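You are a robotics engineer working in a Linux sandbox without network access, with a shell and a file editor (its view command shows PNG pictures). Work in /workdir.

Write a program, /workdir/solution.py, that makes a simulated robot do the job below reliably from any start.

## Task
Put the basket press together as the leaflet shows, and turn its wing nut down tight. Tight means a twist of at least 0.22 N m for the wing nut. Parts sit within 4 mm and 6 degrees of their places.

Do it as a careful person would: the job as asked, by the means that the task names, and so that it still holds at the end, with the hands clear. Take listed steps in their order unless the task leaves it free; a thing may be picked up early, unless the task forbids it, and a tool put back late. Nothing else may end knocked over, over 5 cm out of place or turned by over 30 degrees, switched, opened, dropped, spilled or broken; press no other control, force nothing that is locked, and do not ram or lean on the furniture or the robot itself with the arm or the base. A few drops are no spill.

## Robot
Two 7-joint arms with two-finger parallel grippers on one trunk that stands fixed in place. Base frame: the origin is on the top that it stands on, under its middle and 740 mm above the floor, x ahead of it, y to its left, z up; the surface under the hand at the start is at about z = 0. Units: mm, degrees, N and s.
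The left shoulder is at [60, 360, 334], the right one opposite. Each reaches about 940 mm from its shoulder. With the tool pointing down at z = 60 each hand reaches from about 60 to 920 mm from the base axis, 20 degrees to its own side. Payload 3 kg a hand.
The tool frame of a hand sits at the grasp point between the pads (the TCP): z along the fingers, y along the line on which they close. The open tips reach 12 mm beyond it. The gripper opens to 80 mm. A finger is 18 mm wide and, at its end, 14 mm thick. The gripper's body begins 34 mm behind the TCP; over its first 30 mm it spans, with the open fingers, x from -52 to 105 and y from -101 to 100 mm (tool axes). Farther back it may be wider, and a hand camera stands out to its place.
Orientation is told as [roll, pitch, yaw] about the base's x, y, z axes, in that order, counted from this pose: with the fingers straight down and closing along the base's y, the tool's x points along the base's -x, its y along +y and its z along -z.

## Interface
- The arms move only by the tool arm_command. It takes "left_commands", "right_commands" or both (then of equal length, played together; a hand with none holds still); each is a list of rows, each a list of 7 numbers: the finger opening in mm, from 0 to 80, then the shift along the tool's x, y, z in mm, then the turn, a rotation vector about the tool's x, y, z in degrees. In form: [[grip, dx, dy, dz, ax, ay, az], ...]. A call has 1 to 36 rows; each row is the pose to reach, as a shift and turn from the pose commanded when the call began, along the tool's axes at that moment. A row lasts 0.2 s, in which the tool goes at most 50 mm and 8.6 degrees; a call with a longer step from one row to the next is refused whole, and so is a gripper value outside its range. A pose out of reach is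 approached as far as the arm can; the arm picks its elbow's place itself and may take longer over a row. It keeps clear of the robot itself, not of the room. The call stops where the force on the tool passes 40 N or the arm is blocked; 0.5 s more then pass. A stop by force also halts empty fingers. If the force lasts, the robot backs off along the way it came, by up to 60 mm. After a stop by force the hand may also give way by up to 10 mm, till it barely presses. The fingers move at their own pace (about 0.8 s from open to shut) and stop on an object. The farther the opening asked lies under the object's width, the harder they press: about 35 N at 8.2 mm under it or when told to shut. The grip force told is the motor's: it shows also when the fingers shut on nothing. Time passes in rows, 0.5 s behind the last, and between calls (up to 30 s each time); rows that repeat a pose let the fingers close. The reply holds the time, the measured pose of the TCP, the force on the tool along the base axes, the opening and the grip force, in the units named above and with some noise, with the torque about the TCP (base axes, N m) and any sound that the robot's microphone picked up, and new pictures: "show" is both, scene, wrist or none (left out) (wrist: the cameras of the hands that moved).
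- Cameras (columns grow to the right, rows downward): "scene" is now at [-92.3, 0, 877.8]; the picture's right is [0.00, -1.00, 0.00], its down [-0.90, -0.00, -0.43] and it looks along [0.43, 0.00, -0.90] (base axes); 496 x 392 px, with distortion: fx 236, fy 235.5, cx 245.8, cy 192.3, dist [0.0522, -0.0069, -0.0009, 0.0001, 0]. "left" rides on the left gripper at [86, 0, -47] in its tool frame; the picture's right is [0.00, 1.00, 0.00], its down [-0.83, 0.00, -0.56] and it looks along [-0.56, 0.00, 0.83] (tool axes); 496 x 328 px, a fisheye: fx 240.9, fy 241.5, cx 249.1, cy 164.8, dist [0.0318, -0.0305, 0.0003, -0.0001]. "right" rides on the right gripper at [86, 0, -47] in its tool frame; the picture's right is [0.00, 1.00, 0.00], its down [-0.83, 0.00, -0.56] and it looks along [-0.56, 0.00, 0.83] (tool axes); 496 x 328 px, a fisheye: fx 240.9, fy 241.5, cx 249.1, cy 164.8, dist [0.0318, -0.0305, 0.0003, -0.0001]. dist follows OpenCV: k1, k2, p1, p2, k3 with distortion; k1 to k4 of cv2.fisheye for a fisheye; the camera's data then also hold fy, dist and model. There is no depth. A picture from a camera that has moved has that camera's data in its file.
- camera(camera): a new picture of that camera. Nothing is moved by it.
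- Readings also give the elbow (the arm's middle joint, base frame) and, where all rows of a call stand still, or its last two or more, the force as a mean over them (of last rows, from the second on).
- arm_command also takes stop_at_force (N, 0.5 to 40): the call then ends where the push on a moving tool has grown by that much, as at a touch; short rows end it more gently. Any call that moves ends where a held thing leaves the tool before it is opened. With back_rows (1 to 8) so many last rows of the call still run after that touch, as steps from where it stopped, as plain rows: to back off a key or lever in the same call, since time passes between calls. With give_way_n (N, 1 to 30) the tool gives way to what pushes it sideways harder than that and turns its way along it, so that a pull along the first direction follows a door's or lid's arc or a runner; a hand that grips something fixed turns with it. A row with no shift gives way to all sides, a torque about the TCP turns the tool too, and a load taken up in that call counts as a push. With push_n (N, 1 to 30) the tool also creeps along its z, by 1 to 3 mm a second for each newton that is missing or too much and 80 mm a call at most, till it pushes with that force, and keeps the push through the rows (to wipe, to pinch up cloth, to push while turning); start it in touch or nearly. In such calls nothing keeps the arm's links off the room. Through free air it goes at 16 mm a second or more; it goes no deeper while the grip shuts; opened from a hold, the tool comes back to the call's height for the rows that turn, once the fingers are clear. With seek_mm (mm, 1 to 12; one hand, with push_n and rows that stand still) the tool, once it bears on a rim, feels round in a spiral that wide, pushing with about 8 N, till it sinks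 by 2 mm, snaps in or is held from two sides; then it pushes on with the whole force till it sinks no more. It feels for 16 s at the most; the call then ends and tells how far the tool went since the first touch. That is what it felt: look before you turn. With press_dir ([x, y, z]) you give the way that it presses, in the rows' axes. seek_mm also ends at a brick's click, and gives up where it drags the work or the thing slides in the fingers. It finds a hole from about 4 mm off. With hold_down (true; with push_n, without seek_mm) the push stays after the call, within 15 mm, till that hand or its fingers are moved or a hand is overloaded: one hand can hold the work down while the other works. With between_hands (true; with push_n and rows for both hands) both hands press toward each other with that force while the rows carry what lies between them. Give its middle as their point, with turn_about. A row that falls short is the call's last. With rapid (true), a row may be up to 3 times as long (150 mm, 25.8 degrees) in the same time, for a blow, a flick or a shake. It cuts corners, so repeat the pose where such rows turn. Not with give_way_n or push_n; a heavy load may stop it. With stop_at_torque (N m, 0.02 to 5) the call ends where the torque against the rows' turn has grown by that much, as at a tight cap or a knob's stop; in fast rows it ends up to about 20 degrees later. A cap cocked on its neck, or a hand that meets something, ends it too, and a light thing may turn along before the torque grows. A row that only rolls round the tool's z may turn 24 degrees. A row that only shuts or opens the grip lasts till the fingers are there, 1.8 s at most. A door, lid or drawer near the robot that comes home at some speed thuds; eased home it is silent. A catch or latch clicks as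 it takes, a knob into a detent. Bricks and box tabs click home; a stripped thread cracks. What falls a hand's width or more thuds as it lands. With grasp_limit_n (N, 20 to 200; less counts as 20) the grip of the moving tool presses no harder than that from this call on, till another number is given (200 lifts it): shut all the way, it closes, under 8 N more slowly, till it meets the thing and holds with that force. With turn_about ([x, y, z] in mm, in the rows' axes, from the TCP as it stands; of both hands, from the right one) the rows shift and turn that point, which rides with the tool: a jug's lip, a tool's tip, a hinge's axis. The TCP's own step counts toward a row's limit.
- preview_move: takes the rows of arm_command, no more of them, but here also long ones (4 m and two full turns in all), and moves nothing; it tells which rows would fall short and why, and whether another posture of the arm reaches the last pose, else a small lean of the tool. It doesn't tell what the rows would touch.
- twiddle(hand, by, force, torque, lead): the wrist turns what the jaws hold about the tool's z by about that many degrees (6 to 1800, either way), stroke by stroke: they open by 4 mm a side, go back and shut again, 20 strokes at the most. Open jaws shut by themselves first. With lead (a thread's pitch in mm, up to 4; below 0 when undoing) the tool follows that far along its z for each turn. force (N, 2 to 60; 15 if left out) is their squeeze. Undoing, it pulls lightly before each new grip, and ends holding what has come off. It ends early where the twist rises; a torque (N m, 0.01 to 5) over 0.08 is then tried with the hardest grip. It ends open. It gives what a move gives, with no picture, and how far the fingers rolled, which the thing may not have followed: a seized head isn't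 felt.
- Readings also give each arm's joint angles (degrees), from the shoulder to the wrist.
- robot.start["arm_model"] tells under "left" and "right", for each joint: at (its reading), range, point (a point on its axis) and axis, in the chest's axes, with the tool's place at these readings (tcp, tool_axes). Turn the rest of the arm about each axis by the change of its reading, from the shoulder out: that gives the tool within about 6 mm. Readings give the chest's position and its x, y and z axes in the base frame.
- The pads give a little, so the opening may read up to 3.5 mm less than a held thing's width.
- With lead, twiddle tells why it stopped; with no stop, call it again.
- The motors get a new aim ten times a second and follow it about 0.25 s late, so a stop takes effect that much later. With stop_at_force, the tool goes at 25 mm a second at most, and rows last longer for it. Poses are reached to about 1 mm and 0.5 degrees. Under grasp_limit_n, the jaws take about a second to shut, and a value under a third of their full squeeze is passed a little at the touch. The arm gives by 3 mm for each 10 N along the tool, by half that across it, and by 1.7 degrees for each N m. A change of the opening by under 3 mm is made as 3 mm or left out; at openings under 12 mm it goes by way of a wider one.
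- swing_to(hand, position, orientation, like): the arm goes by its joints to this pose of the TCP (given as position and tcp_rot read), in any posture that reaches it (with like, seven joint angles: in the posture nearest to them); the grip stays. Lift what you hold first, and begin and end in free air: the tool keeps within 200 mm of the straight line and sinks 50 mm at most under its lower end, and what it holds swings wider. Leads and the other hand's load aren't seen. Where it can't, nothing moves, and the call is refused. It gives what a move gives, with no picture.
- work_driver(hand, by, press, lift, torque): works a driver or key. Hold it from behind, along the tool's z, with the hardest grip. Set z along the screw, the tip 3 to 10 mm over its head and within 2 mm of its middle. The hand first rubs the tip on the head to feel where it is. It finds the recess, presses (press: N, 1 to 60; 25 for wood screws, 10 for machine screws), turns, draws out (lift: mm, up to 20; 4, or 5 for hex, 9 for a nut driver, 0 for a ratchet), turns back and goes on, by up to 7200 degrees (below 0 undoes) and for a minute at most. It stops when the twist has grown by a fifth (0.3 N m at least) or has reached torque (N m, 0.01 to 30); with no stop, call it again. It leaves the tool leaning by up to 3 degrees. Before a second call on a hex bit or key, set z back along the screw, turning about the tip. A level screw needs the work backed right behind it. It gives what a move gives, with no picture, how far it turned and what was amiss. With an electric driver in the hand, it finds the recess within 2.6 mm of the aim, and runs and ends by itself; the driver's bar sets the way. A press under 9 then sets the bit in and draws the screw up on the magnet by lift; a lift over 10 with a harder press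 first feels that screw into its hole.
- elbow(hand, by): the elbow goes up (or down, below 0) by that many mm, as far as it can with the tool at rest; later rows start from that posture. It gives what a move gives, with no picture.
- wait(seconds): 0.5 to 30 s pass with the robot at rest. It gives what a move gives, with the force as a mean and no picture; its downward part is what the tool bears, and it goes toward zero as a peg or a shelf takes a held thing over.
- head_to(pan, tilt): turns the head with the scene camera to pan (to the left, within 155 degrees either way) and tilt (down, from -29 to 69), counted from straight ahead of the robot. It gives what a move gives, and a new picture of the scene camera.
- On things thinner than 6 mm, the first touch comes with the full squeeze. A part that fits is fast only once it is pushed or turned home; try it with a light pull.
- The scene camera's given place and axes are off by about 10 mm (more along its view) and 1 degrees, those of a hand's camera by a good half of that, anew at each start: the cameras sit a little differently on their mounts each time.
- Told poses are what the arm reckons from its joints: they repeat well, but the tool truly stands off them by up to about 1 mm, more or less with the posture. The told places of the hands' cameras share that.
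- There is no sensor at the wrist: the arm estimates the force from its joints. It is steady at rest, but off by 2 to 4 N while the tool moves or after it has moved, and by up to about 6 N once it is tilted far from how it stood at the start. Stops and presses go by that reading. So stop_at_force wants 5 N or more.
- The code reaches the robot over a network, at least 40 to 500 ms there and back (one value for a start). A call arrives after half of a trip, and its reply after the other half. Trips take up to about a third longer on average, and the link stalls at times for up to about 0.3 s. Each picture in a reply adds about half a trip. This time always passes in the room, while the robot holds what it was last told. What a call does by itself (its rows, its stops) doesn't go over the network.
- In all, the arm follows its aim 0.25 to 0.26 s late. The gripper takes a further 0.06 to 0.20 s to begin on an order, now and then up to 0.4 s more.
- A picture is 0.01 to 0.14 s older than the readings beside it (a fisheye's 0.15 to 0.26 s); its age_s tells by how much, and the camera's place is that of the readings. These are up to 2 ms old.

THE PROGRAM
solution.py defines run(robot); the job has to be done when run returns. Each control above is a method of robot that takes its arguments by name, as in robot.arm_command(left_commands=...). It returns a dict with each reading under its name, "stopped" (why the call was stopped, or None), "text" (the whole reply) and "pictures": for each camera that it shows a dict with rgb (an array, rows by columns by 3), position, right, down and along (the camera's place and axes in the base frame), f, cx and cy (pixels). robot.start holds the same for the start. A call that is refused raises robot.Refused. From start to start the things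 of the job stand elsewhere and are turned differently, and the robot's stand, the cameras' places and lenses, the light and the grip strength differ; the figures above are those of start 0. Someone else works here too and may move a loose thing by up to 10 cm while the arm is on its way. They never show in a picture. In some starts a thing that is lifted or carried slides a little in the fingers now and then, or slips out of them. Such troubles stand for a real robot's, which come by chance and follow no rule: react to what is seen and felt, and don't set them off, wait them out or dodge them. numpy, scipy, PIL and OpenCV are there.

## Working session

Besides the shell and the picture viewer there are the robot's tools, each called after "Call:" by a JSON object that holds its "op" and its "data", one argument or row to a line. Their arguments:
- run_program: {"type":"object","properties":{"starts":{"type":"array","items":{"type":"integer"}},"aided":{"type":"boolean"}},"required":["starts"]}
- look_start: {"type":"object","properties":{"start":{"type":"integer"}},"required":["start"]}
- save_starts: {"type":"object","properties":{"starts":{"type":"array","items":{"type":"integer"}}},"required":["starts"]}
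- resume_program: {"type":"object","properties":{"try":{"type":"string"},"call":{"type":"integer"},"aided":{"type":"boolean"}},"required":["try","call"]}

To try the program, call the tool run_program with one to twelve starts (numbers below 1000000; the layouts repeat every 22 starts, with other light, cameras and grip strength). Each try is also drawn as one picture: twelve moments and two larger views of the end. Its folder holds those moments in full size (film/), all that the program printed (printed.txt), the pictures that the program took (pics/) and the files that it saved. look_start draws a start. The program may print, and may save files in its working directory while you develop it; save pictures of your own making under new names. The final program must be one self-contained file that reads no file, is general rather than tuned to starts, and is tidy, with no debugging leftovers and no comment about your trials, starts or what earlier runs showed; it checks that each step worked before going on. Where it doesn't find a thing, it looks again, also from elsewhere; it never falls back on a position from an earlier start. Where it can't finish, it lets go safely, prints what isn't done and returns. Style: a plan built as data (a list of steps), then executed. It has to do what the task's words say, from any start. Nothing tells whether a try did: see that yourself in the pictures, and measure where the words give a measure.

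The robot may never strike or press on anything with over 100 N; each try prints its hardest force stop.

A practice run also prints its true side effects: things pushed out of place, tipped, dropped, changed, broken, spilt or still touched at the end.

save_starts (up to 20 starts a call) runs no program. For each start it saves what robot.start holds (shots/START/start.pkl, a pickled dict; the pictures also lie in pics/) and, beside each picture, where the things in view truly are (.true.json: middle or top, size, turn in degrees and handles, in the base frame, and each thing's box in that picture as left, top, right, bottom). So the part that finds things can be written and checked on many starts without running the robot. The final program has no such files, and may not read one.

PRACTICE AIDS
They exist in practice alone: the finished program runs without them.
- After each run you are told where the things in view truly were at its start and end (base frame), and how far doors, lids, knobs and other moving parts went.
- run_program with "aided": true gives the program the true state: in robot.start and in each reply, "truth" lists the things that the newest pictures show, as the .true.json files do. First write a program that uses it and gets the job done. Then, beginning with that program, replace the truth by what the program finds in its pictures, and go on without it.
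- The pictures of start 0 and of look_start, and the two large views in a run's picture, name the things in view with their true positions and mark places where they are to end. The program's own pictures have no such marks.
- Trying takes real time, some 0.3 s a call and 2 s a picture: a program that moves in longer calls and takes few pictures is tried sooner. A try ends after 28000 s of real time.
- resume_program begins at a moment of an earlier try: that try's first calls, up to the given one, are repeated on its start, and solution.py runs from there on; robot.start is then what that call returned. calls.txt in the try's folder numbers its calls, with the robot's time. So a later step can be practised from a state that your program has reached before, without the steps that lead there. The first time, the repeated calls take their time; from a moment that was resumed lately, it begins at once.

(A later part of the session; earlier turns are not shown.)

```bash
cd /workdir; cat src/40_motion.py src/50_finding.py
```

```text
# ---------------------------------------------------------------- moving

EASY_POSTURE = np.array([0, -10, 0, 130, 0, 60, -45])
PARKED = np.array([-35, -20, 0, 125, 0, 75, -45])
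Thing = namedtuple("Thing", "shape pose")


def strain(postures):
    """How awkward each posture is."""
    to_limit = np.minimum(postures - JOINT_RANGE[:, 0], JOINT_RANGE[:, 1] - postures)
    return (((postures - EASY_POSTURE) / (90, 70, 60, 90, 70, 90, 150)) ** 2
            + 2 * np.exp(-to_limit / (10, 10, 10, 3, 10, 10, 15))).sum(1)


def explore(start, goal, clear, random):
    """A clear way between two postures, found by growing a random tree of ways from each till they meet."""
    def nearest(tree, posture):
        return min(tree, key=lambda way: norm(way[-1] - posture))
    trees = [[start]], [[goal]]
    for side in (0, 1) * 800:
        aim = ((trees[side][0][0] + EASY_POSTURE) / 2 + 30 * random.normal(size=7)).clip(*JOINT_RANGE.T)
        way = nearest(trees[side], aim)
        step = way[-1] + (aim - way[-1]) * random.uniform(0.1, 0.7)
        if clear([way[-1], step]):
            trees[side].append([*way, step])
            there, back = (nearest(tree, step) for tree in trees)
            if clear([there[-1], back[-1]]):
                return there + back[::-1]
    raise NoWay("the arm has no clear way")


def shortened(way, clear):
    """The postures of a way after its first, less those that can be left out."""
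    reach = max(k for k in range(len(way)) if k < 2 or clear([way[0], way[k]]))
    return [way[reach], *shortened(way[reach:], clear)] if reach else []


class Cell:
    """The robot, what it knows of the things round it, and moves that keep clear of them."""

    def __init__(self, robot):
        self.robot, self.reply = robot, robot.start
        self.things, self.held, self.random = {}, {}, np.random.default_rng(0)
        self.grip = {hand: 80.0 for hand in OTHER}
        self.mount = {hand: CAMERA_MOUNT for hand in OTHER}

    def tool(self, hand):
        return tool_pose(self.reply[hand + "_position"], self.reply[hand + "_tcp_rot"])

    def posture(self, hand):
        return np.array(self.reply[hand + "_joint angles"], float)

    def opening(self, hand):
        return self.reply[hand + "_gripper_width"]

    def others(self, *names):
        return [thing for name, thing in self.things.items() if name not in names]

    def look(self, hand):
        picture = self.robot.camera(camera=hand)["pictures"][hand]
        return View(picture, self.tool(hand), self.mount[hand], self.opening(hand))

    def run_through(self, hand, poses, **options):
        """Takes the tool through some poses, one for each row. Tells why it stopped short, if it did."""
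        rows = [[self.grip[hand], *six_of(inverse(self.tool(hand)) @ pose).tolist()] for pose in poses]
        self.reply = self.robot.arm_command(**{hand + "_commands": rows}, **options)
        return self.reply["stopped"]

    def move(self, hand, pose=None, grip=None, pace=25.0, rest=1, **options):
        """Goes straight to a pose at pace mm a row and rests there for some rows."""
        self.grip[hand] = self.grip[hand] if grip is None else float(np.clip(grip, 0, 80))
        six = np.zeros(6) if pose is None else six_of(inverse(self.tool(hand)) @ pose)
        count = min(36 - rest, max(1, math.ceil(norm(six[:3]) / pace), math.ceil(norm(six[3:]) / 8)))
        shares = np.minimum(1, np.arange(1, count + rest + 1) / count)
        return self.run_through(hand, self.tool(hand) @ step_of(np.outer(shares, six)), **options)

    def glide(self, hand, pose, pace=20.0):
        """Goes straight to a pose through free air."""
        if self.move(hand, pose, pace=pace):
            raise Trouble(self.reply["stopped"])

    def feel(self, hand, pose, pace=2.0, force=10):
        """Goes slowly toward a pose till something holds the hand back. Tells how far short of it that is."""
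        short, way = np.inf, unit((pose - self.tool(hand))[:3, 3])
        for _ in range(5):
            stopped = self.move(hand, pose, pace=pace, stop_at_force=force)
            short, before = (pose - self.tool(hand))[:3, 3] @ way, short
            if not stopped or short > before - 1:
                break
        return short

    def in_free_air(self, hand, pose):
        """The pose, or the lowest one above it, at which the hand and its load are well clear of all things."""
        load = [placed(self.held[hand].pose, self.held[hand].shape.surface)] if hand in self.held else []
        return clear_above(self.others(), pose, self.opening(hand), load)

    def clearance(self, hand, postures, at_work=False):
        """For each posture, by how much each bit of the arm is clear. At work the hand may come near things."""
        balls, tools = arm_balls(hand, postures), link_poses(hand, postures)[:, 6]
        outer, inner, on_hand = BALL_LINK >= 4, BALL_LINK <= 1, (BALL_LINK == 6) & (BALLS[:, 3] > -100)
        on_arm = (BALL_LINK >= 2) & ~on_hand
        swept = on_arm if at_work else on_arm | on_hand
        other = arm_balls(OTHER[hand], PARKED if at_work else self.posture(OTHER[hand]))[0]
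        room = np.minimum(distance_to(self.others(), balls[:, swept], 110.0), balls[:, swept, 2])
        own = norm(balls[:, outer, None] - balls[:, None, inner]) - BALL_RADIUS[inner]
        gaps = [room - BALL_RADIUS[swept] - 10,
                own.min(2) - BALL_RADIUS[outer] - 22,
                distance_to(TRUNK, balls[:, on_arm], 110.0) - BALL_RADIUS[on_arm] - TRUNK_MARGIN,
                (norm(balls[:, :, None] - other) - BALL_RADIUS).min(2) - BALL_RADIUS - 40]
        if not at_work:
            gaps.append(trunk_gap(tools, self.opening(hand))[:, None])
        if hand in self.held and not at_work:
            load = placed(tools @ self.held[hand].pose, self.held[hand].shape.surface[::4])
            gaps.append(np.minimum(distance_to(self.others() + TRUNK, load), load[..., 2]) - 10)
        return np.hstack(gaps)

    def choose_posture(self, hand, poses):
        """The easiest posture for the first of some poses from which the arm can go on to the rest, and its cost."""
        later = cost = None
        for pose in poses[::-1]:
            postures = postures_for(hand, pose)
            own = strain(postures)
            postures, own = postures[own < 12], own[own < 12]
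            if not len(postures) or trunk_gap(pose, 0) < 0:
                return None, np.inf
            gap = self.clearance(hand, postures, at_work=True).min(1)
            own += np.where(gap < 0, np.inf, 3 * np.exp(-gap.clip(0) / 10))
            if later is not None:
                own = own + (cost + (norm(postures[:, None] - later) / 50) ** 2).min(1)
            later, cost = postures, own
        return later[cost.argmin()], cost.min() / len(poses)

    def route(self, hand, goal, roundabout):
        """Postures that lead from the present one to the goal with everything clear."""
        start = self.posture(hand)
        ends = np.array([start, goal])
        at_ends, places = self.clearance(hand, ends) - 3, link_poses(hand, ends)[:, 6, :3, 3]

        def clear(way, margin=3):
            path = np.vstack([np.linspace(a, b, 2 + int(abs(b - a).max() / 3)) for a, b in zip(way, way[1:])])
            gone = norm(link_poses(hand, path)[:, None, 6, :3, 3] - places)
            return (self.clearance(hand, path) >= (at_ends + gone[..., None] / 10).min(1).clip(max=margin)).all()

        def raised(posture, height):
            pose = shift(z=height) @ link_poses(hand, posture)[0, 6]
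            postures = np.vstack([postures_for(hand, pose), EASY_POSTURE])
            return postures[norm(postures - posture).argmin()]
        ways = [[]]
        for height in (60, 120, 200):
            ways += [[raised((start + goal) / 2, height)], [raised(start, height)], [raised(goal, height)],
                     [raised(start, height), raised(goal, height)]]
        ways = [] if roundabout else ways + [[EASY_POSTURE], [raised(start, 120), EASY_POSTURE, raised(goal, 120)]]
        ways += [[(start + goal + EASY_POSTURE) / 3 + self.random.normal(size=7) * 20] for _ in range(60)]
        for margin, count in ((15, 13), (3, len(ways))):
            for between in ways[:count]:
                if clear([start, *between, goal], margin):
                    return [*between, goal]
        return shortened(explore(start, goal, clear, self.random), clear)

    def swing(self, hand, posture):
        """Goes by the joints to a posture, in hops so short that the robot takes no other way."""
        start = self.posture(hand)
        hops = math.ceil((abs(posture - start) / (60, 45, 60, 45, 90, 90, 180)).max() - 0.01)
        for like in np.linspace(start, posture, hops + 1)[1:]:
            pose = link_poses(hand, like)[0, 6]
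            self.reply = self.robot.swing_to(hand=hand, position=pose[:3, 3].tolist(), like=like.tolist(),
                                             orientation=orientation_of(pose).tolist())
            if self.reply["stopped"]:
                raise Trouble(self.reply["stopped"])

    def travel(self, hand, goal):
        """Brings the arm to a posture."""
        for attempt in range(4):
            free = self.in_free_air(hand, self.tool(hand))
            if free[2, 3] > self.tool(hand)[2, 3]:
                self.glide(hand, free)
            with suppress(self.robot.Refused):
                for posture in self.route(hand, goal, roundabout=attempt > 0):
                    self.swing(hand, posture)
                return
        raise NoWay(f"the robot refuses every way for the {hand} arm")

    def park(self, hand):
        if norm((link_poses(hand, PARKED)[0, 6] - self.tool(hand))[:3, 3]) > 20:
            self.travel(hand, PARKED)

    def go(self, hand, *poses):
        """Brings the tool to the first of some poses, in a posture that suits all of them."""
        entry = self.in_free_air(hand, poses[0])
        from_above = entry[2, 3] > poses[0][2, 3]
        posture, cost = self.choose_posture(hand, [entry, *poses] if from_above else poses)
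        if not np.isfinite(cost):
            raise NoWay(f"the {hand} hand does not reach {poses[0][:3, 3].round()}")
        self.park(OTHER[hand])
        self.travel(hand, posture)
        if from_above:
            self.glide(hand, poses[0])

    def views_of(self, hand, target, distance, count, lean=25):
        """Pictures of a point from well-spread directions that lean about so far; from farther off if need be."""
        if self.grip[hand] < 80 and hand not in self.held:
            self.move(hand, grip=80)
        angles = [(heading, slant) for heading in range(0, 360, 30) for slant in (-30, -15, 5, 25, 45)]
        tools = np.array([viewpoint(target, distance, *pair) for pair in angles])
        ways = (tools @ CAMERA_MOUNT)[:, :3, 2]
        sight = target - ways[:, None] * np.arange(45, distance, 8)[:, None]
        costs = np.array([strain(postures_for(hand, tool)).min(initial=np.inf) + ((abs(slant) - lean) / 20) ** 2
                          for tool, (_, slant) in zip(tools, angles)])
        costs += 3 * (distance_to(self.others(), sight).min(1) < 5)
        costs[(np.minimum(*hand_gaps(self.others(), tools, [80], 40.0)) < 40) | (trunk_gap(tools, 80) < 10)] = np.inf
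        views = []
        while len(views) < count and np.isfinite(costs.min()):
            best = costs.argmin()
            costs[best] = np.inf
            if self.choose_posture(hand, [tools[best]])[1] < 8:
                with suppress(NoWay):
                    self.go(hand, tools[best])
                    views.append(self.look(hand))
                    costs += 10 * np.exp(-(norm(ways - ways[best]) / 0.45) ** 2)
        if not views and distance > 250:
            raise NoWay(f"the {hand} hand cannot look at {np.round(target)}")
        return views or self.views_of(hand, target, distance + 25, count, lean)


def free_rise(things, points):
    """How far some points have to rise to be well clear of the things."""
    return next((rise for rise in range(0, 200, 10) if distance_to(things, points + (0, 0, rise)).min() > 32), 0)


def clear_above(things, tool, opening, load=()):
    points = np.vstack([finger_points(opening), HAND_BODY[::3], *load])
    return shift(z=free_rise(things, placed(tool, points))) @ tool


def hand_gaps(things, tools, openings, limit=15.0):
    """By how much the fingers, and the rest of the hand, are clear of the things and the table at each pose."""
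    clouds = placed(tools, np.vstack([finger_points(opening) for opening in openings])), placed(tools, HAND_BODY)
    return [np.minimum(distance_to(things, points, limit), points[..., 2]).min(-1) for points in clouds]


def trunk_gap(tools, opening):
    """By how much the hand, at each pose, is outside the margin round the robot's body."""
    return distance_to(TRUNK, placed(tools, np.vstack([finger_points(opening), HAND_BODY]))).min(-1) - TRUNK_MARGIN


def viewpoint(target, distance, heading, lean):
    """The tool pose whose camera looks at the target toward a heading, leaning so far from straight down."""
    axes = turn(z=heading) @ turn(y=34 - lean) @ FINGERS_DOWN
    return shift(*target) @ frame(axes=(axes @ CAMERA_MOUNT)[:3, :3]) @ shift(z=-distance) @ inverse(CAMERA_MOUNT)
# ---------------------------------------------------------------- finding things

HALVES = {"right": (90, 630, -630, 0), "left": (90, 630, 0, 630)}
LOOKOUTS = {"right": [(230, -200), (440, -200), (440, -360), (440, -520), (230, -520), (230, -360)],
            "left": [(270, 170), (440, 170), (440, 380), (270, 380)]}
PRESS_LEVELS = (20, 32, 45, 60, 80, 100, 117, 135)  # heights at which a part may come to lie on the press
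SEEN, SURE = 0.25, 0.4


def around(point, reach):
    return point[0] - reach, point[0] + reach, point[1] - reach, point[1] + reach


def hand_for(point):
    return "left" if point[1] > 0 else "right"


def surest(what, found):
    """The pose of the likeliest of some sightings, if that is likely enough."""
    if not found or found[0][1] < SEEN:
        raise Trouble(f"the {what} is not seen")
    return found[0][0]


class Scout(Cell):
    """Finds out where the things are, and keeps that up to date."""

    def __init__(self, robot):
        super().__init__(robot)
        self.fitted, self.last_seen = {}, {}
        self.setbacks = 0

    @property
    def press(self):
        return self.things["press"].pose

    def set_press(self, pose):
        self.things["press"] = Thing(PRESS, pose)
        for name, seat in self.fitted.items():
            self.things[name] = Thing(part_of(name).shape, pose @ seat)

    def set_fitted(self, name, seat):
        self.fitted[name] = seat
        self.set_press(self.press)

    def free_seats(self, name):
        return [seat for seat in part_of(name).seats
                if all(norm((seat - taken)[:3, 3]) > 5 for taken in self.fitted.values())]

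    def set_part(self, name, pose):
        """Notes where a loose part is seen: upright if it nearly is, and not sunk into what it lies on."""
        shape = part_of(name).shape
        pose = max((pose @ twin for twin in part_of(name).twins), key=lambda twin: twin[2, 2] > -0.5)
        if shape.radius * norm(pose[:3, 2] - (0, 0, 1)) < 1.8:
            pose = shift(z=pose[2, 3]) @ level(pose)
        points = placed(pose, shape.surface)
        boards = [thing for thing in self.others() if thing.shape in (BOARD, RACK)]
        sunk = -min(0, points[:, 2].min(), distance_to(boards, points).min())
        self.things[name] = Thing(shape, shift(z=min(sunk, 5)) @ pose)
        self.last_seen[name] = pose[:2, 3]

    def elsewhere(self, point):
        """The point itself at a step's first attempt, else one beside it."""
        return point + np.r_[self.random.uniform(-40, 40, 2), 0] * min(self.setbacks, 1)

    def find_press(self):
        """Finds the press and the leaflet from high up, and roughly how the cameras sit on the hands."""
        self.things["unseen"] = Thing(KEEP_OUT, shift(x=420))
        views = []
        for hand, y in (("left", 40), ("right", -40)):
            new = self.views_of(hand, self.elsewhere((300, y, 0)), 430, 1, lean=0)
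            self.go(hand, viewpoint(self.elsewhere((560, y, 100)), 420, 0, 36))
            new.append(self.look(hand))
            self.mount[hand] = mount_from_fingers(CAMERA_MOUNT, new)
            views += new
        for name, shape, rests, area in (
                ("press", PRESS, spun(10, whole=180), (120, 480, -270, 180)),
                ("leaflet", LEAFLET, [turn(z=a) for a in range(-8, 9, 2)], (480, 750, -240, 210))):
            found = sightings(shape, rests, (4, 4, 1, 0.1, 0.1, 2), area, views, count=4)
            self.things[name] = Thing(shape, surest(name, found))
        del self.things["unseen"]

    def measure_press(self, hand, count=2):
        """Looks at the press from several sides; if it has been moved, looks for it. Returns the views."""
        for _ in range(2):
            views = self.views_of(hand, self.press[:3, 3] + (0, 0, 60), 260 if self.fitted else 220, count)
            load = [(shape, view.tool @ pose) for shape, pose in self.held.values() for view in views]
            pose, score = track(PRESS, level(self.press), (3, 3, 1, 0.1, 0.1, 2), views, self.others("press") + load)
            if score > SURE:
                self.set_press(pose)
                return views
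            views = self.views_of(hand, self.press[:3, 3], 430, 2, lean=10)
            rests = [frame(axes=self.press[:3, :3]) @ turn(z=angle) for angle in range(-90, 90, 10)]
            found = sightings(PRESS, rests, (4, 4, 1, 0.1, 0.1, 2), around(self.press[:2, 3], 135), views, count=4)
            self.set_press(surest("press", found))
        raise Trouble("the press is not seen clearly")

    def calibrate(self, hand):
        """Finds from views of the press how exactly a camera sits on its hand."""
        views = self.measure_press(hand, 4)
        self.mount[hand] = fit_mount(self.mount[hand], views, self.press)
        self.set_press(surest("press", [track(PRESS, self.press, (1, 1, 1, 0.1, 0.1, 1), views, rounds=0)]))

    def look_over(self, hand):
        """Views of one side of the table, and the pose of the board there."""
        views = [self.views_of(hand, self.elsewhere((x, y, 20)), 280, 1, lean=0)[0] for x, y in LOOKOUTS[hand]]
        board = surest("board", sightings(BOARD, [turn(z=a) for a in range(-12, 13, 3)], (4, 4, 0.3, 0.05, 0.05, 2),
                                          HALVES[hand], views, count=4))
        outward = board @ turn(z=90 * np.sign(board[1, 3]))
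        self.things["beyond the " + hand] = Thing(KEEP_OUT, outward @ shift(400, 0, -150))
        return views, level(board)

    def find_staves(self):
        _, rack = self.look_over("left")
        self.things["rack"] = Thing(FULL_RACK, rack)
        views = self.views_of("left", rack[:3, 3] + (0, 0, 50), 300, 4, lean=35)
        rest, poses = frame((0, 0, 52.5), rack[:3, :3]) @ ACROSS, []
        found = sightings(STAVE, [rest], (3, 3, 1, 0.5, 0.5, 0.5), around(rack[:2, 3], 135), views, count=20)
        for pose, score in found:
            # The gap between two staves has the outline of a third.
            if score > SEEN and all(norm((pose - other)[:2, 3]) > 42 for other in poses):
                poses.append(pose)
        poses = sorted(poses[:len(STAVES)], key=lambda pose: norm((pose - self.press)[:2, 3]))
        self.things.update({name: Thing(STAVE, pose) for name, pose in zip(STAVES, poses)}, rack=Thing(RACK, rack))

    def find_fittings(self):
        views, board = self.look_over("right")
        for name, shape, least in (("glass", GLASS, 0.45), ("holder", HOLDER, 0.53)):
            found = sightings(shape, [UPRIGHT], (2, 2, 2, 0.1, 0.1, 0.1), (90, 630, -810, -270), views)
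            self.things.update({f"{name} {k}": Thing(shape, pose) for k, (pose, score) in enumerate(found)
                                if score > least})
        for name in FITTINGS:
            part = PARTS[name]
            found = sightings(part.shape, resting(part.shape, part.lies, [5]), part.play, HALVES["right"], views,
                              self.others(), count=12, crowd=4)
            self.things.update({name: Thing(part.shape, pose) for pose, score in found[:1] if score > SEEN})
        self.things["board"] = Thing(BOARD, board)

    def inspect(self, name, guess):
        """Looks closely at where a part is thought to be. Tells whether it is there."""
        part = part_of(name)
        self.things[name] = Thing(part.shape, guess)
        try:
            views = self.views_of(hand_for(guess[:3, 3]), guess[:3, 3], 135 + part.shape.radius,
                                  3 if self.setbacks else 2)
        finally:
            del self.things[name]
        rests = resting(part.shape, part.lies, [placed(guess, part.shape.surface)[:, 2].min().clip(2)])
        found = sightings(part.shape, rests, part.play, around(guess[:2, 3], 15), views, self.others(), 6, 6, [guess])
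        if found and found[0][1] > SURE:
            self.set_part(name, found[0][0])
        return name in self.things

    def locate(self, name):
        """Finds a loose part: where it was last, else round there, else farther and farther off."""
        part = part_of(name)
        if name in self.things:
            self.last_seen[name] = self.things[name].pose[:2, 3]
            with suppress(NoWay):
                if self.inspect(name, self.things[name].pose):
                    return
        last = self.last_seen.get(name, np.array((350, 250 if part.shape is STAVE else -250)))
        table = grid([200, 380, 560], np.arange(-540, 541, 180), [0])[:, :2]
        places = [(spot, 135, (3, 14)) for spot in [last, *table]] + 2 * [(self.press[:2, 3], 90, PRESS_LEVELS)]
        seats = [self.press @ seat for seat in self.free_seats(name)]
        for spot, reach, heights in sorted(places, key=lambda place: norm(place[0] - last)):
            with suppress(NoWay):
                aside = (*spot + self.random.uniform(-30, 30, 2), 20)
                views = self.views_of(hand_for(aside), aside, 300, 3, lean=self.random.uniform(10, 30))
                guesses = [seat for seat in seats if norm(seat[:2, 3] - spot) < 90]
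                found = sightings(part.shape, resting(part.shape, part.lies, heights), part.play, around(spot, reach),
                                  views, self.others(), 16, 4, guesses)
                if any(self.inspect(name, pose) for pose, score in found[:2] if score > SEEN):
                    return
        raise Trouble(f"the {name} is nowhere to be seen")
```

```bash
cd /workdir; diff -r src dev/src_040 && echo same; ls runs | tail -5; cat src/10_shapes.py src/20_body.py
```

```text
same
040_start118
040_start119
040_start120
040_start124
040_start127
# ---------------------------------------------------------------- shapes

def circle(radius, z):
    """Edge samples of a circle about the z axis: rows of a point and its tangent."""
    a = np.linspace(0, 2 * np.pi, int(np.clip(1.6 * radius, 14, 56)), endpoint=False)
    return np.c_[radius * np.cos(a), radius * np.sin(a), np.full_like(a, z), -np.sin(a), np.cos(a), 0 * a]


def line(start, end, count=None):
    start, way = np.asarray(start, float), np.subtract(end, start, dtype=float)
    count = count or int(np.clip(norm(way) / 6, 4, 20))
    return np.c_[start + np.outer((np.arange(count) + 1) / (count + 1), way), np.tile(unit(way), (count, 1))]


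def loop(corners):
    return np.vstack([line(a, b) for a, b in zip(corners, np.roll(corners, -1, axis=0))])


def rectangle(x, y, z, pose=np.eye(4)):
    return loop(placed(pose, [(-x, -y, z), (x, -y, z), (x, y, z), (-x, y, z)]))


def spread_out(points, count):
    """Some of the points, from the first on, each as far as can be from those before it."""
    chosen = points[:1]
    while len(chosen) < min(count, len(points)):
        chosen = np.vstack([chosen, points[norm(points[:, None] - chosen).min(1).argmax()]])
    return chosen


class Tube:
    """A cylinder about the z axis, with a bore if its inner radius is above zero."""

    def __init__(self, inner, outer, low, high):
        self.inner, self.outer, self.low, self.high = inner, outer, low, high
        self.edges = np.vstack([circle(r, z) for r in (inner, outer) if r for z in (low, high)])

    def distance(self, points):
        r = np.hypot(points[..., 0], points[..., 1])
        across = np.maximum(r - self.outer, self.inner - r) if self.inner else r - self.outer
        along = np.maximum(points[..., 2] - self.high, self.low - points[..., 2])
        return np.where((across > 0) & (along > 0), np.hypot(across, along), np.maximum(across, along))

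    def contour(self, eye):
        """The two lines along which a look from the eye grazes the wall."""
        far = math.hypot(eye[0], eye[1])
        if far <= self.outer:
            return []
        middle, half = math.atan2(eye[1], eye[0]), math.acos(self.outer / far)
        feet = [(self.outer * math.cos(a), self.outer * math.sin(a)) for a in (middle - half, middle + half)]
        return [line((*foot, self.low), (*foot, self.high)) for foot in feet]


class Prism:
    """A convex polygon in the x-z plane, drawn out along y."""

    def __init__(self, polygon, y_from, y_to):
        ends = [np.array([(x, y, z) for x, z in polygon], float) for y in (y_from, y_to)]
        self.edges = np.vstack([loop(ends[0]), loop(ends[1])] + [line(a, b) for a, b in zip(*ends)])
        sides = unit(np.cross(np.roll(ends[0], -1, axis=0) - ends[0], (0, 1, 0)))
        sides *= np.sign(((ends[0] - ends[0].mean(0)) * sides).sum(1))[:, None]
        self.normals = np.vstack([sides, (0, -1, 0), (0, 1, 0)])
        self.offsets = np.r_[(sides * ends[0]).sum(1), -y_from, y_to]

    def distance(self, points):
        heights = self.normals @ points.reshape(-1, 3).T - self.offsets[:, None]
        return heights.max(0).reshape(points.shape[:-1])

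    def contour(self, eye):
        return []


def box(x_from, x_to, y_from, y_to, low, high):
    return Prism([(x_from, low), (x_to, low), (x_to, high), (x_from, high)], y_from, y_to)


class Shape:
    """Solids, with the edges and the tint (ranges of hue and saturation) that they show in a picture."""

    def __init__(self, solids, edges=None, tint=None):
        self.solids, self.tint = solids, tint
        self.surface = np.vstack([solid.edges[:, :3] for solid in solids])
        self.edges = np.vstack(edges or [solid.edges for solid in solids])
        self.radius = norm(self.surface).max() + 2
        points = np.random.default_rng(0).uniform(self.surface.min(0), self.surface.max(0), (1500, 3))
        self.core = spread_out(points[self.distance(points) < -1.2], 40)

    def distance(self, points):
        return np.minimum.reduce([solid.distance(points) for solid in self.solids])

    def outline(self, eye):
        return np.vstack([self.edges] + [edge for solid in self.solids for edge in solid.contour(eye)])


def distance_to(things, points, limit=60.0):
    """How far each point is from the nearest of some (shape, pose) pairs, up to a limit."""
    flat = points.reshape(-1, 3)
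    nearest = np.full(len(flat), limit)
    for shape, pose in things:
        way = flat - pose[:3, 3]
        near = np.einsum("ij,ij->i", way, way) < (shape.radius + limit) ** 2
        if near.any():
            nearest[near] = np.minimum(nearest[near], shape.distance(way[near] @ pose[:3, :3]))
    return nearest.reshape(points.shape[:-1])


# The press has its origin on the table under the spindle; every loose part has it in its middle.
FLOOR_Z, RING_Z, SPINDLE_TOP, SLOT_RADIUS, PITCH = 30.0, 45.5, 154.0, 47.0, 1.5
SLOTS = [turn(z=45 * k) @ shift(y=SLOT_RADIUS) for k in range(8)]
PRESS = Shape(
    [box(-94.5, 94.5, -84.5, 84.5, 0, 18), Tube(71.6, 76.8, 18, 43.5), Tube(38.3, 58.1, 18, 43.4),
     Tube(0, 4.8, FLOOR_Z, SPINDLE_TOP)],
    [rectangle(94.5, 84.5, 18), circle(71.6, 43.5), circle(76.8, 43.5), circle(38.3, RING_Z), circle(58.1, RING_Z),
     circle(3.4, SPINDLE_TOP)] + [rectangle(14.7, 5.1, 43.4, slot) for slot in SLOTS])
PLATE = Shape([Tube(0, 36, -15, -1.5), Tube(0, 16, -1.5, 15)],
              [circle(*pair) for pair in ((5.7, -15), (36, -15), (36, -1.5), (16, -1.5), (16, 15), (5.7, 15))],
              (32, 51, 0.42, 1.3))
BLOCK = Shape([Tube(0, 18.8, -35, 35)], [circle(r, z) for r in (8.7, 18.7) for z in (-35, 35)], (44, 72, 0.28, 0.95))
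COLLAR = Shape([Tube(5.5, 16, -5, 5)], [circle(r, z) for r in (7.5, 16) for z in (-5, 5)], (64, 95, 0.55, 2))
HOOP = Shape([Tube(43, 59, 4, 7), Tube(55, 59, -7, 4)], [circle(43, 7), circle(59, 7), circle(59, -7)],
             (-180, 180, -1, 0.38))
STAVE = Shape([box(-14, 14, -4.5, 4.5, -40.7, 40.7), box(-12.7, 12.7, -3.3, 3.3, -42.5, 42.5)],
              [rectangle(12.7, 3.3, z) for z in (-42.5, 42.5)] + [box(-14, 14, -4.5, 4.5, -40.7, 40.7).edges],
              (42, 60, 0.6, 1.6))
WING = [(11, -9.5), (29, -4.5), (29, 13), (20.5, 13.5), (11, 6)]
NUT = Shape([Tube(5.3, 12, -13.5, 6.5), Prism(WING, -4, 4), Prism([(-x, z) for x, z in WING], -4, 4)],
            tint=(-10, 28, 0.3, 2.5))
BOARD = Shape([box(-145, 145, -120, 120, 0, 10)])
RACK = Shape(BOARD.solids + [box(x - 2.7, x + 2.7, -110, 110, 10, 24) for x in (-38, -22, 82, 98)], [BOARD.edges])
FULL_RACK = Shape([box(-145, 145, -120, 120, 0, 95)])
LEAFLET = Shape([Prism([(-96, 0), (96, 0), (45, 265)], -210, 210)],
                [loop([(-96, -210, 0), (-96, 210, 0), (45, 210, 265), (45, -210, 265)])], (-180, 180, -1, 0.33))
KEEP_OUT = Shape([box(0, 900, -900, 900, 0, 280)])
GLASS = Shape([Tube(25.5, 28, 88, 92), Tube(0, 23, 10, 60)], [circle(25.5, 92), circle(28, 92)])
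HOLDER = Shape([Tube(26.5, 29.5, 10, 48), box(-38, 38, -50, 50, 0, 10)], [circle(26.5, 48), circle(29.5, 48)])
# ---------------------------------------------------------------- the robot's body

# The left arm is the mirror image of the right one. Joints and links are given for the right arm stretched
# upward, from its shoulder: a joint as its axis (1 is y, 2 is z) and its offset from the joint before it.
SHOULDER = np.array([60.0, -360.0, 334.0])
JOINTS = [(2, (0, 0, 0)), (1, (0, 0, 0)), (2, (0, 0, 316)), (1, (82.5, 0, 0)), (2, (-82.5, 0, 384)),
          (1, (0, 0, 0)), (2, (-88, 0, 207))]
JOINT_RANGE = np.array([(-164, 164), (-99, 99), (-164, 164), (6, 174), (-164, 164), (-15, 179), (-209, 119)])
MIRROR = {"right": np.eye(4), "left": np.diag([1.0, -1, 1, 1])}
OTHER = {"left": "right", "right": "left"}
# Balls that cover the arm: link, middle in that link's frame, radius. The last link's frame is the tool's.
BALLS = np.array(
    [(0, 0, -72, 0, 57), (0, 0, -25, -30, 60), (1, 0, 72, 0, 57), (1, 0, 25, 50, 60), (1, 0, 0, 120, 60),
     (1, 0, 0, 170, 60), (2, 0, 0, -100, 60), (2, 15, 10, -55, 55), (2, 82, 58, 0, 55), (3, 0, -58, 0, 55),
     (3, 0, 0, 0, 55), (3, -70, -10, 55, 55), (3, -82, 0, 100, 58), (4, 0, 0, -220, 58), (4, 0, 45, -175, 48),
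     (4, 0, 80, -125, 36), (4, 0, 90, -70, 36), (4, 0, 75, 0, 54), (5, 0, 0, 0, 50), (5, -85, 0, 15, 48),
     (5, -85, 0, -35, 50), (6, 0, 0, -140, 48), (6, 38, -50, -128, 28), (6, -38, 0, -60, 26),
     (6, 55, 0, -82, 14), (6, 93, 0, -60, 20), (6, 0, -42, -12, 26), (6, 0, 42, -12, 26), (6, 0, 0, -10, 24)]
    + [(6, 0, y, z, 34) for y in (-75, -25, 25, 75) for z in (-58, -90)], float)
BALL_LINK, BALL_RADIUS = BALLS[:, 0].astype(int), BALLS[:, 4]
COLUMN = Shape([Tube(0, 71, 0, 100), Tube(0, 65, 100, 135), Tube(0, 58, 135, 334), box(-160, -45, -95, 95, 0, 100)])
MAST = Shape([Tube(0, 70, 0, 150), Tube(0, 35, 150, 900)])
TRUNK = [(COLUMN, shift(60, -360)), (COLUMN, shift(60, 360)), (MAST, np.eye(4))]
TRUNK_MARGIN = 30.0  # the robot keeps its hands so far from its own body
CAMERA_MOUNT = frame((86.5, 0, -47.3), np.array([(0, 1, 0), (-0.8274, 0, -0.5616), (-0.5616, 0, 0.8274)]).T)


def spin(axis, degrees):
    """Rotation matrices about y (axis 1) or z (axis 2), for an array of angles."""
    a = np.radians(degrees)
    i, j = (2, 0) if axis == 1 else (0, 1)
    out = np.zeros(np.shape(a) + (3, 3))
    out[..., axis, axis] = 1
    out[..., i, i] = out[..., j, j] = np.cos(a)
    out[..., j, i], out[..., i, j] = np.sin(a), -np.sin(a)
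    return out


def link_poses(hand, postures):
    """The poses of the seven links, for each row of joint angles."""
    pose, links = frame(SHOULDER), []
    for (axis, offset), angles in zip(JOINTS, np.atleast_2d(postures).T):
        joint = np.tile(frame(offset), (len(angles), 1, 1))
        joint[:, :3, :3] = spin(axis, angles)
        pose = pose @ joint
        links.append(pose)
    return MIRROR[hand] @ np.stack(links, axis=1) @ MIRROR[hand]


def arm_balls(hand, postures):
    links = link_poses(hand, postures)[:, BALL_LINK]
    return np.einsum("pbij,bj->pbi", links[..., :3, :3], BALLS[:, 1:4] @ MIRROR[hand][:3, :3]) + links[..., :3, 3]


def postures_for(hand, pose):
    """All postures that give the tool this pose, with the last joint taken in small steps."""
    pose = MIRROR[hand] @ pose @ MIRROR[hand]
    q7 = np.tile(np.arange(*JOINT_RANGE[6], 1.5), 2)
    branch = np.repeat([1, -1], len(q7) // 2)
    link6 = pose[:3, :3] @ spin(2, -q7)
    wrist = pose[:3, 3] - link6 @ JOINTS[6][1] - SHOULDER
    upper, fore = np.add(JOINTS[2][1], JOINTS[3][1]), np.array(JOINTS[4][1])
    straight = angle_between(unit(upper), unit(fore))
    with np.errstate(invalid="ignore"):
        bend = (norm(wrist) ** 2 - upper @ upper - fore @ fore) / (2 * norm(upper) * norm(fore))
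        q4 = straight + np.degrees(np.arccos(bend))
        in4, in6 = spin(1, -q4) @ upper + fore, np.einsum("pij,pi->pj", link6, wrist)
        q6 = np.degrees(branch * np.arccos(in4[:, 2] / np.hypot(in6[:, 0], in6[:, 2]))
                        - np.arctan2(in6[:, 0], in6[:, 2]))
    in5 = np.einsum("pij,pj->pi", spin(1, q6), in6)
    q5 = np.degrees(np.arctan2(0, in4[:, 0]) - np.arctan2(in5[:, 1], in5[:, 0]))
    link3 = link6 @ spin(1, -q6) @ spin(2, -q5) @ spin(1, -q4)
    q1 = np.degrees(np.arctan2(link3[:, 1, 2], link3[:, 0, 2]))
    q2 = np.degrees(np.arccos(np.clip(link3[:, 2, 2], -1, 1)))
    q3 = np.degrees(np.arctan2(link3[:, 2, 1], -link3[:, 2, 0]))
    found = np.r_[np.c_[q1, q2, q3, q4, q5, q6, q7], np.c_[q1 + 180, -q2, q3 + 180, q4, q5, q6, q7]]
    found[:, :6] = (found[:, :6] + 180) % 360 - 180
    return found[((found > JOINT_RANGE[:, 0]) & (found < JOINT_RANGE[:, 1])).all(1)]


def grid(xs, ys, zs):
    return np.stack(np.meshgrid(xs, ys, zs), axis=-1).reshape(-1, 3).astype(float)


HAND_BODY = np.vstack(
    [grid(np.linspace(-18, 18, 7), np.linspace(-100, 100, 33), [-34]),
     grid([-22, 22], np.linspace(-102, 102, 27), [-44]), grid([-28, 28], np.linspace(-102, 102, 15), [-62, -90]),
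     grid([-52, -44, -36, -28], np.linspace(-17, 17, 5), [-42]), grid([-52], [-17, 0, 17], [-60, -78]),
     placed(CAMERA_MOUNT, grid([-13, 0, 13], [-13, 0, 13], [0, -13, -27])),
     line((25, 0, -88), (85, 0, -64), 10)[:, :3]])


def finger_points(opening):
    half = np.vstack([grid([-9, 0, 9], [0, 7, 14], [-4, 4, 12]), grid([-10, 0, 10], [12, 20], [-10]),
                      grid([-10, 0, 10], [18, 26], [-17, -27])]) + (0, opening / 2, 0)
    return np.vstack([half, half * (1, -1, 1)])


def fingers(opening):
    """The fingers as the hand's camera sees them; the edges are those of the black pads."""
    solids, edges = [box(-20, 20, -103, 103, -90, -33)], []
    for side in (-1, 1):
        def y(depth):
            return side * (opening / 2 + depth)
        solids += [box(-9, 9, *sorted((y(0), y(15))), -5.5, 11.5), box(-10, 10, *sorted((y(8), y(27))), -34, -5.5)]
        edges += [line((8.75, y(9.5), -4), (8.75, y(9.5), 10.5), 12), line((8.75, y(1), 10.8), (8.75, y(9), 10.8), 8),
                  line((-8.75, y(1), -4.2), (-8.75, y(7), -4.2), 6)]
    return Shape(solids, edges)
```

```bash
cd /workdir; cat src/30_vision.py; cat dev/ed.py
```

```text
# ---------------------------------------------------------------- seeing

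SIGHT_STEPS = np.r_[1, 2, 3.5, np.arange(5, 60, 2.5), np.arange(60, 200, 5.0)]
WOOD_RATIOS = np.float32([0.25, 0.38])  # log(red / green) and log(green / blue)


def sample(image, pixels, method=cv2.INTER_LINEAR):
    """The image's values at a two-dimensional array of pixel positions."""
    return cv2.remap(image, pixels.astype(np.float32), None, method)


def all_round(support, pixels):
    """The mean support of an outline's samples, in which its weakest quarter counts most."""
    way = pixels - pixels.mean(0)
    quarters = np.array_split(np.argsort(np.arctan2(way[:, 1], way[:, 0])), min(4, len(way)))
    return 0.6 * support.mean(0) + 0.4 * np.min([support[quarter].mean(0) for quarter in quarters], axis=0)


class View:
    """A picture from a hand's fisheye camera, with the poses of that camera (eye) and of the tool."""

    def __init__(self, picture, tool, mount, opening):
        self.lens, self.rgb, self.opening = picture, picture["rgb"], opening
        self.tool, self.eye, self.own = tool, tool @ mount, [(fingers(opening), tool)]
        self.smooth = cv2.GaussianBlur(self.rgb.astype(np.float32), (0, 0), 0.7)
        rows, columns = np.indices(self.rgb.shape[:2])
        self.valid = np.hypot(columns - picture["cx"], rows - picture["cy"]) < 1.08 * picture["f"]
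        self.valid[:3] = self.valid[-3:] = self.valid[:, :3] = self.valid[:, -3:] = False
        # Edge strength (0 to 1) and twice the edge's direction, as a vector for each pixel.
        level = np.log(self.smooth + 25)
        gx, gy = (cv2.Scharr(level, cv2.CV_32F, *order) / 32 for order in ((1, 0), (0, 1)))
        field = np.dstack([(gx * gx - gy * gy).sum(2), 2 * (gx * gy).sum(2)])
        self.field = field * (self.valid / ((gx * gx + gy * gy).sum(2) + 0.04 ** 2))[..., None]
        # Hue and saturation, freed of the camera's colour cast by way of the wood that fills most of any picture.
        ratios = -np.diff(np.log(self.smooth + 8), axis=2)
        wood = self.valid & (norm(ratios - WOOD_RATIOS) < 0.2)
        ratios += WOOD_RATIOS - np.median(np.vstack([ratios[wood], WOOD_RATIOS]), axis=0)
        self.hue, self.saturation = np.degrees(np.arctan2(ratios[..., 1], ratios[..., 0])), norm(ratios)

    def tinted(self, tint):
        """1 where the picture has this tint, 0 elsewhere. In deep shadow the hue tells little."""
        low, high, pale, deep = tint or (-999, 999, -9, 9)
        slack = (32 - self.smooth[..., 1]).clip(0)
        inside = np.minimum((np.minimum(self.hue - low, high - self.hue) + slack) / 4,
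                            np.minimum(self.saturation - pale, deep - self.saturation) / 0.1)
        return (0.5 + inside).clip(0, 1) * self.valid

    def project(self, points, eye=None):
        eye = self.eye if eye is None else eye
        local = (points - eye[:3, 3]) @ eye[:3, :3]
        off_axis, k = np.hypot(local[..., 0], local[..., 1]) + 1e-9, self.lens["dist"]
        t = np.arctan2(off_axis, local[..., 2]).clip(max=1.5)
        bend = np.polyval([k[3], k[2], k[1], k[0], 1], t * t)
        scale = (t * bend / off_axis)[..., None] * (self.lens["f"], self.lens["fy"])
        return local[..., :2] * scale + (self.lens["cx"], self.lens["cy"])

    def shows(self, points):
        u, v = np.rint(self.project(points)).astype(int).T
        return self.valid[v.clip(0, self.valid.shape[0] - 1), u.clip(0, self.valid.shape[1] - 1)]

    def hidden(self, points, things):
        way = self.eye[:3, 3] - points
        steps = np.minimum(SIGHT_STEPS, norm(way)[:, None])
        sight = points[:, None] + unit(way)[:, None] * steps[..., None]
        return distance_to(things, sight, 1.0).min(1) < -0.15

    def in_sight(self, points, others=()):
        return self.shows(points) & ~self.hidden(points, list(others) + self.own)

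    def edges_of(self, shape, pose, others=()):
        """The shape's edge samples that this view shows, and how many it would show with nothing in the way."""
        edges = shape.outline(placed(inverse(pose), [self.eye[:3, 3]])[0])
        edges = edges[~self.hidden(placed(pose, edges[:, :3]), [(shape, pose)])]
        edges = edges[np.unique(self.project(placed(pose, edges[:, :3])) // 2, axis=0, return_index=True)[1]]
        return edges[self.in_sight(placed(pose, edges[:, :3]), others)], len(edges)

    def draw(self, edges, poses):
        """Where edge samples fall in the picture, and their normals there."""
        pixels = self.project(placed(poses, edges[:, :3]))
        along = unit(self.project(placed(poses, edges[:, :3] + 0.2 * edges[:, 3:])) - pixels)
        return pixels, along[..., ::-1] * (-1, 1)

    def support(self, edges, poses, blur=0.0):
        """For each pose, how well the picture shows an edge of the right direction at each sample."""
        pixels, normals = self.draw(edges, poses)
        seen = sample(cv2.GaussianBlur(self.field, (0, 0), blur) if blur else self.field, pixels)
        nx, ny = normals[..., 0], normals[..., 1]
        return seen[..., 0] * (nx * nx - ny * ny) + seen[..., 1] * 2 * nx * ny

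    def match(self, edges, pose, reach):
        """Pairs edge samples with the picture's edges: the points, the edges' pixels, normals and weights."""
        pixels, normals = self.draw(edges, pose)
        offsets = np.arange(-reach - 1, reach + 1.01, 0.25)
        across = sample(self.smooth, pixels[:, None] + normals[:, None] * offsets[:, None], cv2.INTER_CUBIC)
        slope = norm(across[:, 4:] - across[:, :-4]) / (across.mean((1, 2)) + 25)[:, None]
        before, here, after, offsets = slope[:, :-2], slope[:, 1:-1], slope[:, 2:], offsets[3:-3]
        strength = here ** 2 / (here ** 2 + 0.06 ** 2) * ((here >= before) & (here > after))
        best = np.arange(len(edges)), (strength * np.sqrt(here) * np.exp(-(offsets / reach) ** 2)).argmax(1)
        fine = (after - before)[best] / (2 * (2 * here - before - after)[best] + 1e-6)
        found = pixels + normals * (offsets[best[1]] + 0.25 * fine.clip(-1, 1))[:, None]
        return edges[:, :3], found, normals, strength[best]

    def misfit(self, match, pose, eye=None):
        points, found, normals, _ = match
        return ((self.project(placed(pose, points), eye) - found) * normals).sum(1)


def least_misfit(misfit, weights, values, spread, tolerance):
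    """Robust Gauss-Newton steps on values that are expected within spread of zero."""
    for _ in range(3):
        errors = misfit(values)
        slopes = np.stack([misfit(values + 0.01 * step) - errors for step in np.eye(len(values))], axis=1) / 0.01
        weighted = slopes.T * (weights / (1 + (errors / tolerance) ** 2))
        values = values - np.linalg.solve(weighted @ slopes + np.diag(spread ** -2.0),
                                          weighted @ errors + values / spread ** 2)
    return values


def edges_in(shape, pose, views, others):
    """The views that show the shape with the edges that they show, and the count to measure support by."""
    seen = [(view, *view.edges_of(shape, pose, others)) for view in views]
    count = max(sum(len(edges) for _, edges, _ in seen), 0.4 * max(whole for _, _, whole in seen))
    return [(view, edges) for view, edges, _ in seen if len(edges)], count


def tint_share(shape, poses, views, others):
    """For each of some poses near the first, the share of the shape that has its tint in the views."""
    total, count = np.zeros(len(poses)), 1e-9
    for view in views:
        core = shape.core[view.in_sight(placed(poses[0], shape.core), others)]
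        if len(core):
            total += sample(view.tinted(shape.tint), view.project(placed(poses, core))).sum(1)
            count += len(core)
    return total / count


def likeness(shape, pose, views, others=()):
    """Near 1 where the views show the shape at this pose, near 0 where they don't."""
    seen, count = edges_in(shape, pose, views, others)
    support = sum(len(edges) * all_round(view.support(edges, pose[None])[0], view.draw(edges, pose)[0])
                  for view, edges in seen) / count
    return float(support * min(1, tint_share(shape, pose[None], views, others)[0] / 0.6))


def track(shape, guess, spread, views, others=(), rounds=4, pivot=None):
    """The shape's pose and likeness, within about spread (shift and turn, in a pivot's or its own axes) of a guess."""
    spread, six, random = np.asarray(spread, float), np.zeros(6), np.random.default_rng(0)
    pivot = guess if pivot is None else pivot
    offset = inverse(pivot) @ guess

    def pose_at(values):
        return pivot @ step_of(values) @ offset
    for k in range(rounds):
        trials = six + np.r_[np.zeros((1, 6)), random.normal(size=(400, 6))] * spread * 0.6 ** k
        poses = pose_at(trials)
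        seen, count = edges_in(shape, poses[0], views, others)
        support = sum(view.support(edges, poses, 2.0 * 0.6 ** k).sum(1) for view, edges in seen) / count
        support += 0.5 * tint_share(shape, poses, views, others)
        six = trials[np.argmax(support - 0.001 * ((trials / spread) ** 2).sum(1))]
    seen, _ = edges_in(shape, pose_at(six), views, others)
    for reach in (3, 2, 1.5) if seen else ():
        matches = [(view, view.match(edges, pose_at(six), reach)) for view, edges in seen]
        six = least_misfit(lambda values: np.concatenate([v.misfit(match, pose_at(values)) for v, match in matches]),
                           np.concatenate([match[3] for _, match in matches]), six, spread, reach / 3)
    return pose_at(six), likeness(shape, pose_at(six), views, others)


def follow(shape, guess, spread, views, others=(), pivot=None):
    """As track, for a thing that has most likely stayed put: a shift, and then a turn, must match clearly better."""
    best = track(shape, guess, np.minimum(spread, 0.5), views, others, 0, pivot)
    for share in ((1, 1, 1, 0.1, 0.1, 0.1), 1):
        pose, score = track(shape, guess, np.multiply(spread, share), views, others, 4, pivot)
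        if score > best[1] + 0.1:
            best = pose, score
    return best


class Chart:
    """A view's edge field as a camera at the same place would have it when looking straight down."""

    SIZE, FOCUS = 900, 250.0

    def __init__(self, view, shape):
        self.view, self.shape, self.eye = view, shape, view.eye[:3, 3]
        slopes = (np.indices((self.SIZE, self.SIZE)) - self.SIZE / 2) / self.FOCUS
        pixels = view.project(self.eye + 300 * np.dstack([slopes[0], slopes[1], -np.ones_like(slopes[0])]))
        field = sample(cv2.GaussianBlur(view.field, (0, 0), 1.0), pixels).view(np.complex64)[..., 0]
        normal = np.sqrt(field)
        gx, gy = (step[..., 0] * normal.real + step[..., 1] * normal.imag for step in np.gradient(pixels, axis=(0, 1)))
        self.field = ((gx + 1j * gy) ** 2 / (gx * gx + gy * gy + 1e-12) * abs(field)).astype(np.complex64)
        self.field[[0, -1]] = self.field[:, [0, -1]] = 0
        self.tinted = sample(view.tinted(shape.tint), pixels)

    def values(self, image, points, xs, ys):
        """The image's values at each point (given from the eye), for each shift of a grid."""
        i, j = (np.rint((points[:, [k]] + places) * self.FOCUS / -points[:, 2:] + self.SIZE / 2)
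                .astype(int).clip(0, self.SIZE - 1) for k, places in enumerate((xs, ys)))
        return image[i[:, :, None], j[:, None, :]]

    def support(self, rest, xs, ys):
        """The support for the shape in a resting pose at each place of a small grid, and this view's weight."""
        rest, xs, ys = shift(xs.mean(), ys.mean()) @ rest, xs - xs.mean(), ys - ys.mean()
        edges, whole = self.view.edges_of(self.shape, rest)
        if len(edges) < 0.3 * whole:
            return 0.0, 0.0
        weight, edges = len(edges) / whole, edges[::1 + len(edges) // 70]
        points, tangents = placed(rest, edges[:, :3]) - self.eye, edges[:, 3:] @ rest[:3, :3].T
        along = unit(tangents[:, :2] - points[:, :2] * (tangents[:, 2:] / points[:, 2:]))
        facing = (-(along[:, 0] - 1j * along[:, 1]) ** 2).astype(np.complex64)
        # Less the mean direction, so that wood grain supports nothing.
        support = ((facing - facing.mean())[:, None, None] * self.values(self.field, points, xs, ys)).real
        support = all_round(support, points[:, :2] / points[:, 2:])
        tint = self.values(self.tinted, placed(rest, self.shape.core) - self.eye, xs, ys).mean(0)
        return (support + 0.3) * tint - 0.3, weight


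def overlaps(shape, pose, others):
    core = placed(pose, shape.core)
    return (distance_to(others, core, 5.0) < -0.5).mean() > 0.1 or placed(pose, shape.surface)[:, 2].min() < -6


def best_views(views, point, count=4):
    """The views that show a point from nearest."""
    showing = [view for view in views if view.shows(np.array([point]))[0]]
    return sorted(showing or views, key=lambda view: norm(view.eye[:3, 3] - point))[:count]


def search(shape, rests, area, views, others, count, crowd, pitch=3.0):
    """The likeliest poses of a shape that lies in one of the resting poses in the area; crowd at most on one spot."""
    def strips(start, end):
        return np.array_split(np.arange(start, end, pitch), math.ceil((end - start - 1) / (30 * pitch)))
    charts, found = {view: Chart(view, shape) for view in views}, []
    for xs in strips(*area[:2]):
        for ys in strips(*area[2:]):
            near = best_views(views, (xs.mean(), ys.mean(), 20))
            for rest in rests:
                votes = [charts[view].support(rest, xs, ys) for view in near]
                weight = sum(w for _, w in votes)
                if weight:
                    score = sum(support * w for support, w in votes) / (weight + 0.5)
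                    peaks = (score == cv2.dilate(score, np.ones((9, 9)))) & (score > max(-0.12, score.max() - 0.15))
                    found += [(score[i, j], shift(xs[i], ys[j]) @ rest) for i, j in np.argwhere(peaks)]
    best = []
    for _, pose in sorted(found, key=lambda item: -item[0]):
        if sum(norm(pose[:3, 3] - other[:3, 3]) < 25 for other in best) < crowd and not overlaps(shape, pose, others):
            best.append(pose)
        if len(best) == count:
            break
    return best


def sightings(shape, rests, play, area, views, others=(), count=6, crowd=2, guesses=()):
    """Where the shape may be in the area, as pairs of a pose and its likeness, the likeliest first."""
    guesses = [*guesses, *search(shape, rests, area, views, others, count, crowd)]
    tracked = [track(shape, guess, play, best_views(views, guess[:3, 3]), others) for guess in guesses]
    found = []
    for pose, score in sorted(tracked, key=lambda pair: -pair[1]):
        if not overlaps(shape, pose, [*others, *((shape, other) for other, _ in found)]):
            found.append((pose, score))
    return found


def fit_mount(mount, views, press=None):
    """The camera's true pose on its hand, from the fingers and, if given, the press in its views."""
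    spread = np.array([5, 5, 5, 0.6, 0.6, 0.6, 5, 5, 3, 0.1, 0.1, 3])
    values = np.zeros(12)
    for reach in (5, 4, 3, 2, 1.5):
        matches = []
        for view in views:
            view.eye = view.tool @ mount @ step_of(values[:6])
            matches.append((view, view.match(view.own[0][0].edges, view.tool, reach), view.tool))
            if press is not None:
                pose = press @ step_of(values[6:])
                matches.append((view, view.match(view.edges_of(PRESS, pose)[0][::2], pose, reach), None))

        def misfit(trial):
            camera = mount @ step_of(trial[:6])
            return np.concatenate([view.misfit(match, press @ step_of(trial[6:]) if pose is None else pose,
                                               view.tool @ camera) for view, match, pose in matches])
        values = least_misfit(misfit, np.concatenate([m[3] for _, m, _ in matches]), values, spread, reach / 3)
    mount = mount @ step_of(values[:6])
    for view in views:
        view.eye = view.tool @ mount
    return mount


def mount_from_fingers(mount, views):
    """The camera's pose on its hand, searched for by where the pads stand in its views."""
    for view in views:
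        view.eye = view.tool @ mount
    steps = np.arange(-18, 18.1, 1.2)
    shifts = step_of(np.c_[grid(steps, steps, steps), np.zeros((len(steps) ** 3, 3))])
    support = sum(view.support(view.own[0][0].edges, view.tool @ shifts, 1.0).sum(1) for view in views)
    return fit_mount(inverse(shifts[support.argmax()]) @ mount, views)
def sub(p,*pairs):
    p='/workdir/'+p;t=open(p).read()
    for a,b in pairs:
        assert a in t,(p,a)
        t=t.replace(a,b)
    open(p,'w').write(t)
def between(p,a,b,new):
    p='/workdir/'+p;t=open(p).read();i=t.index(a);j=t.index(b,i+1) if b else len(t)
    open(p,'w').write(t[:i]+new+t[j:])
```

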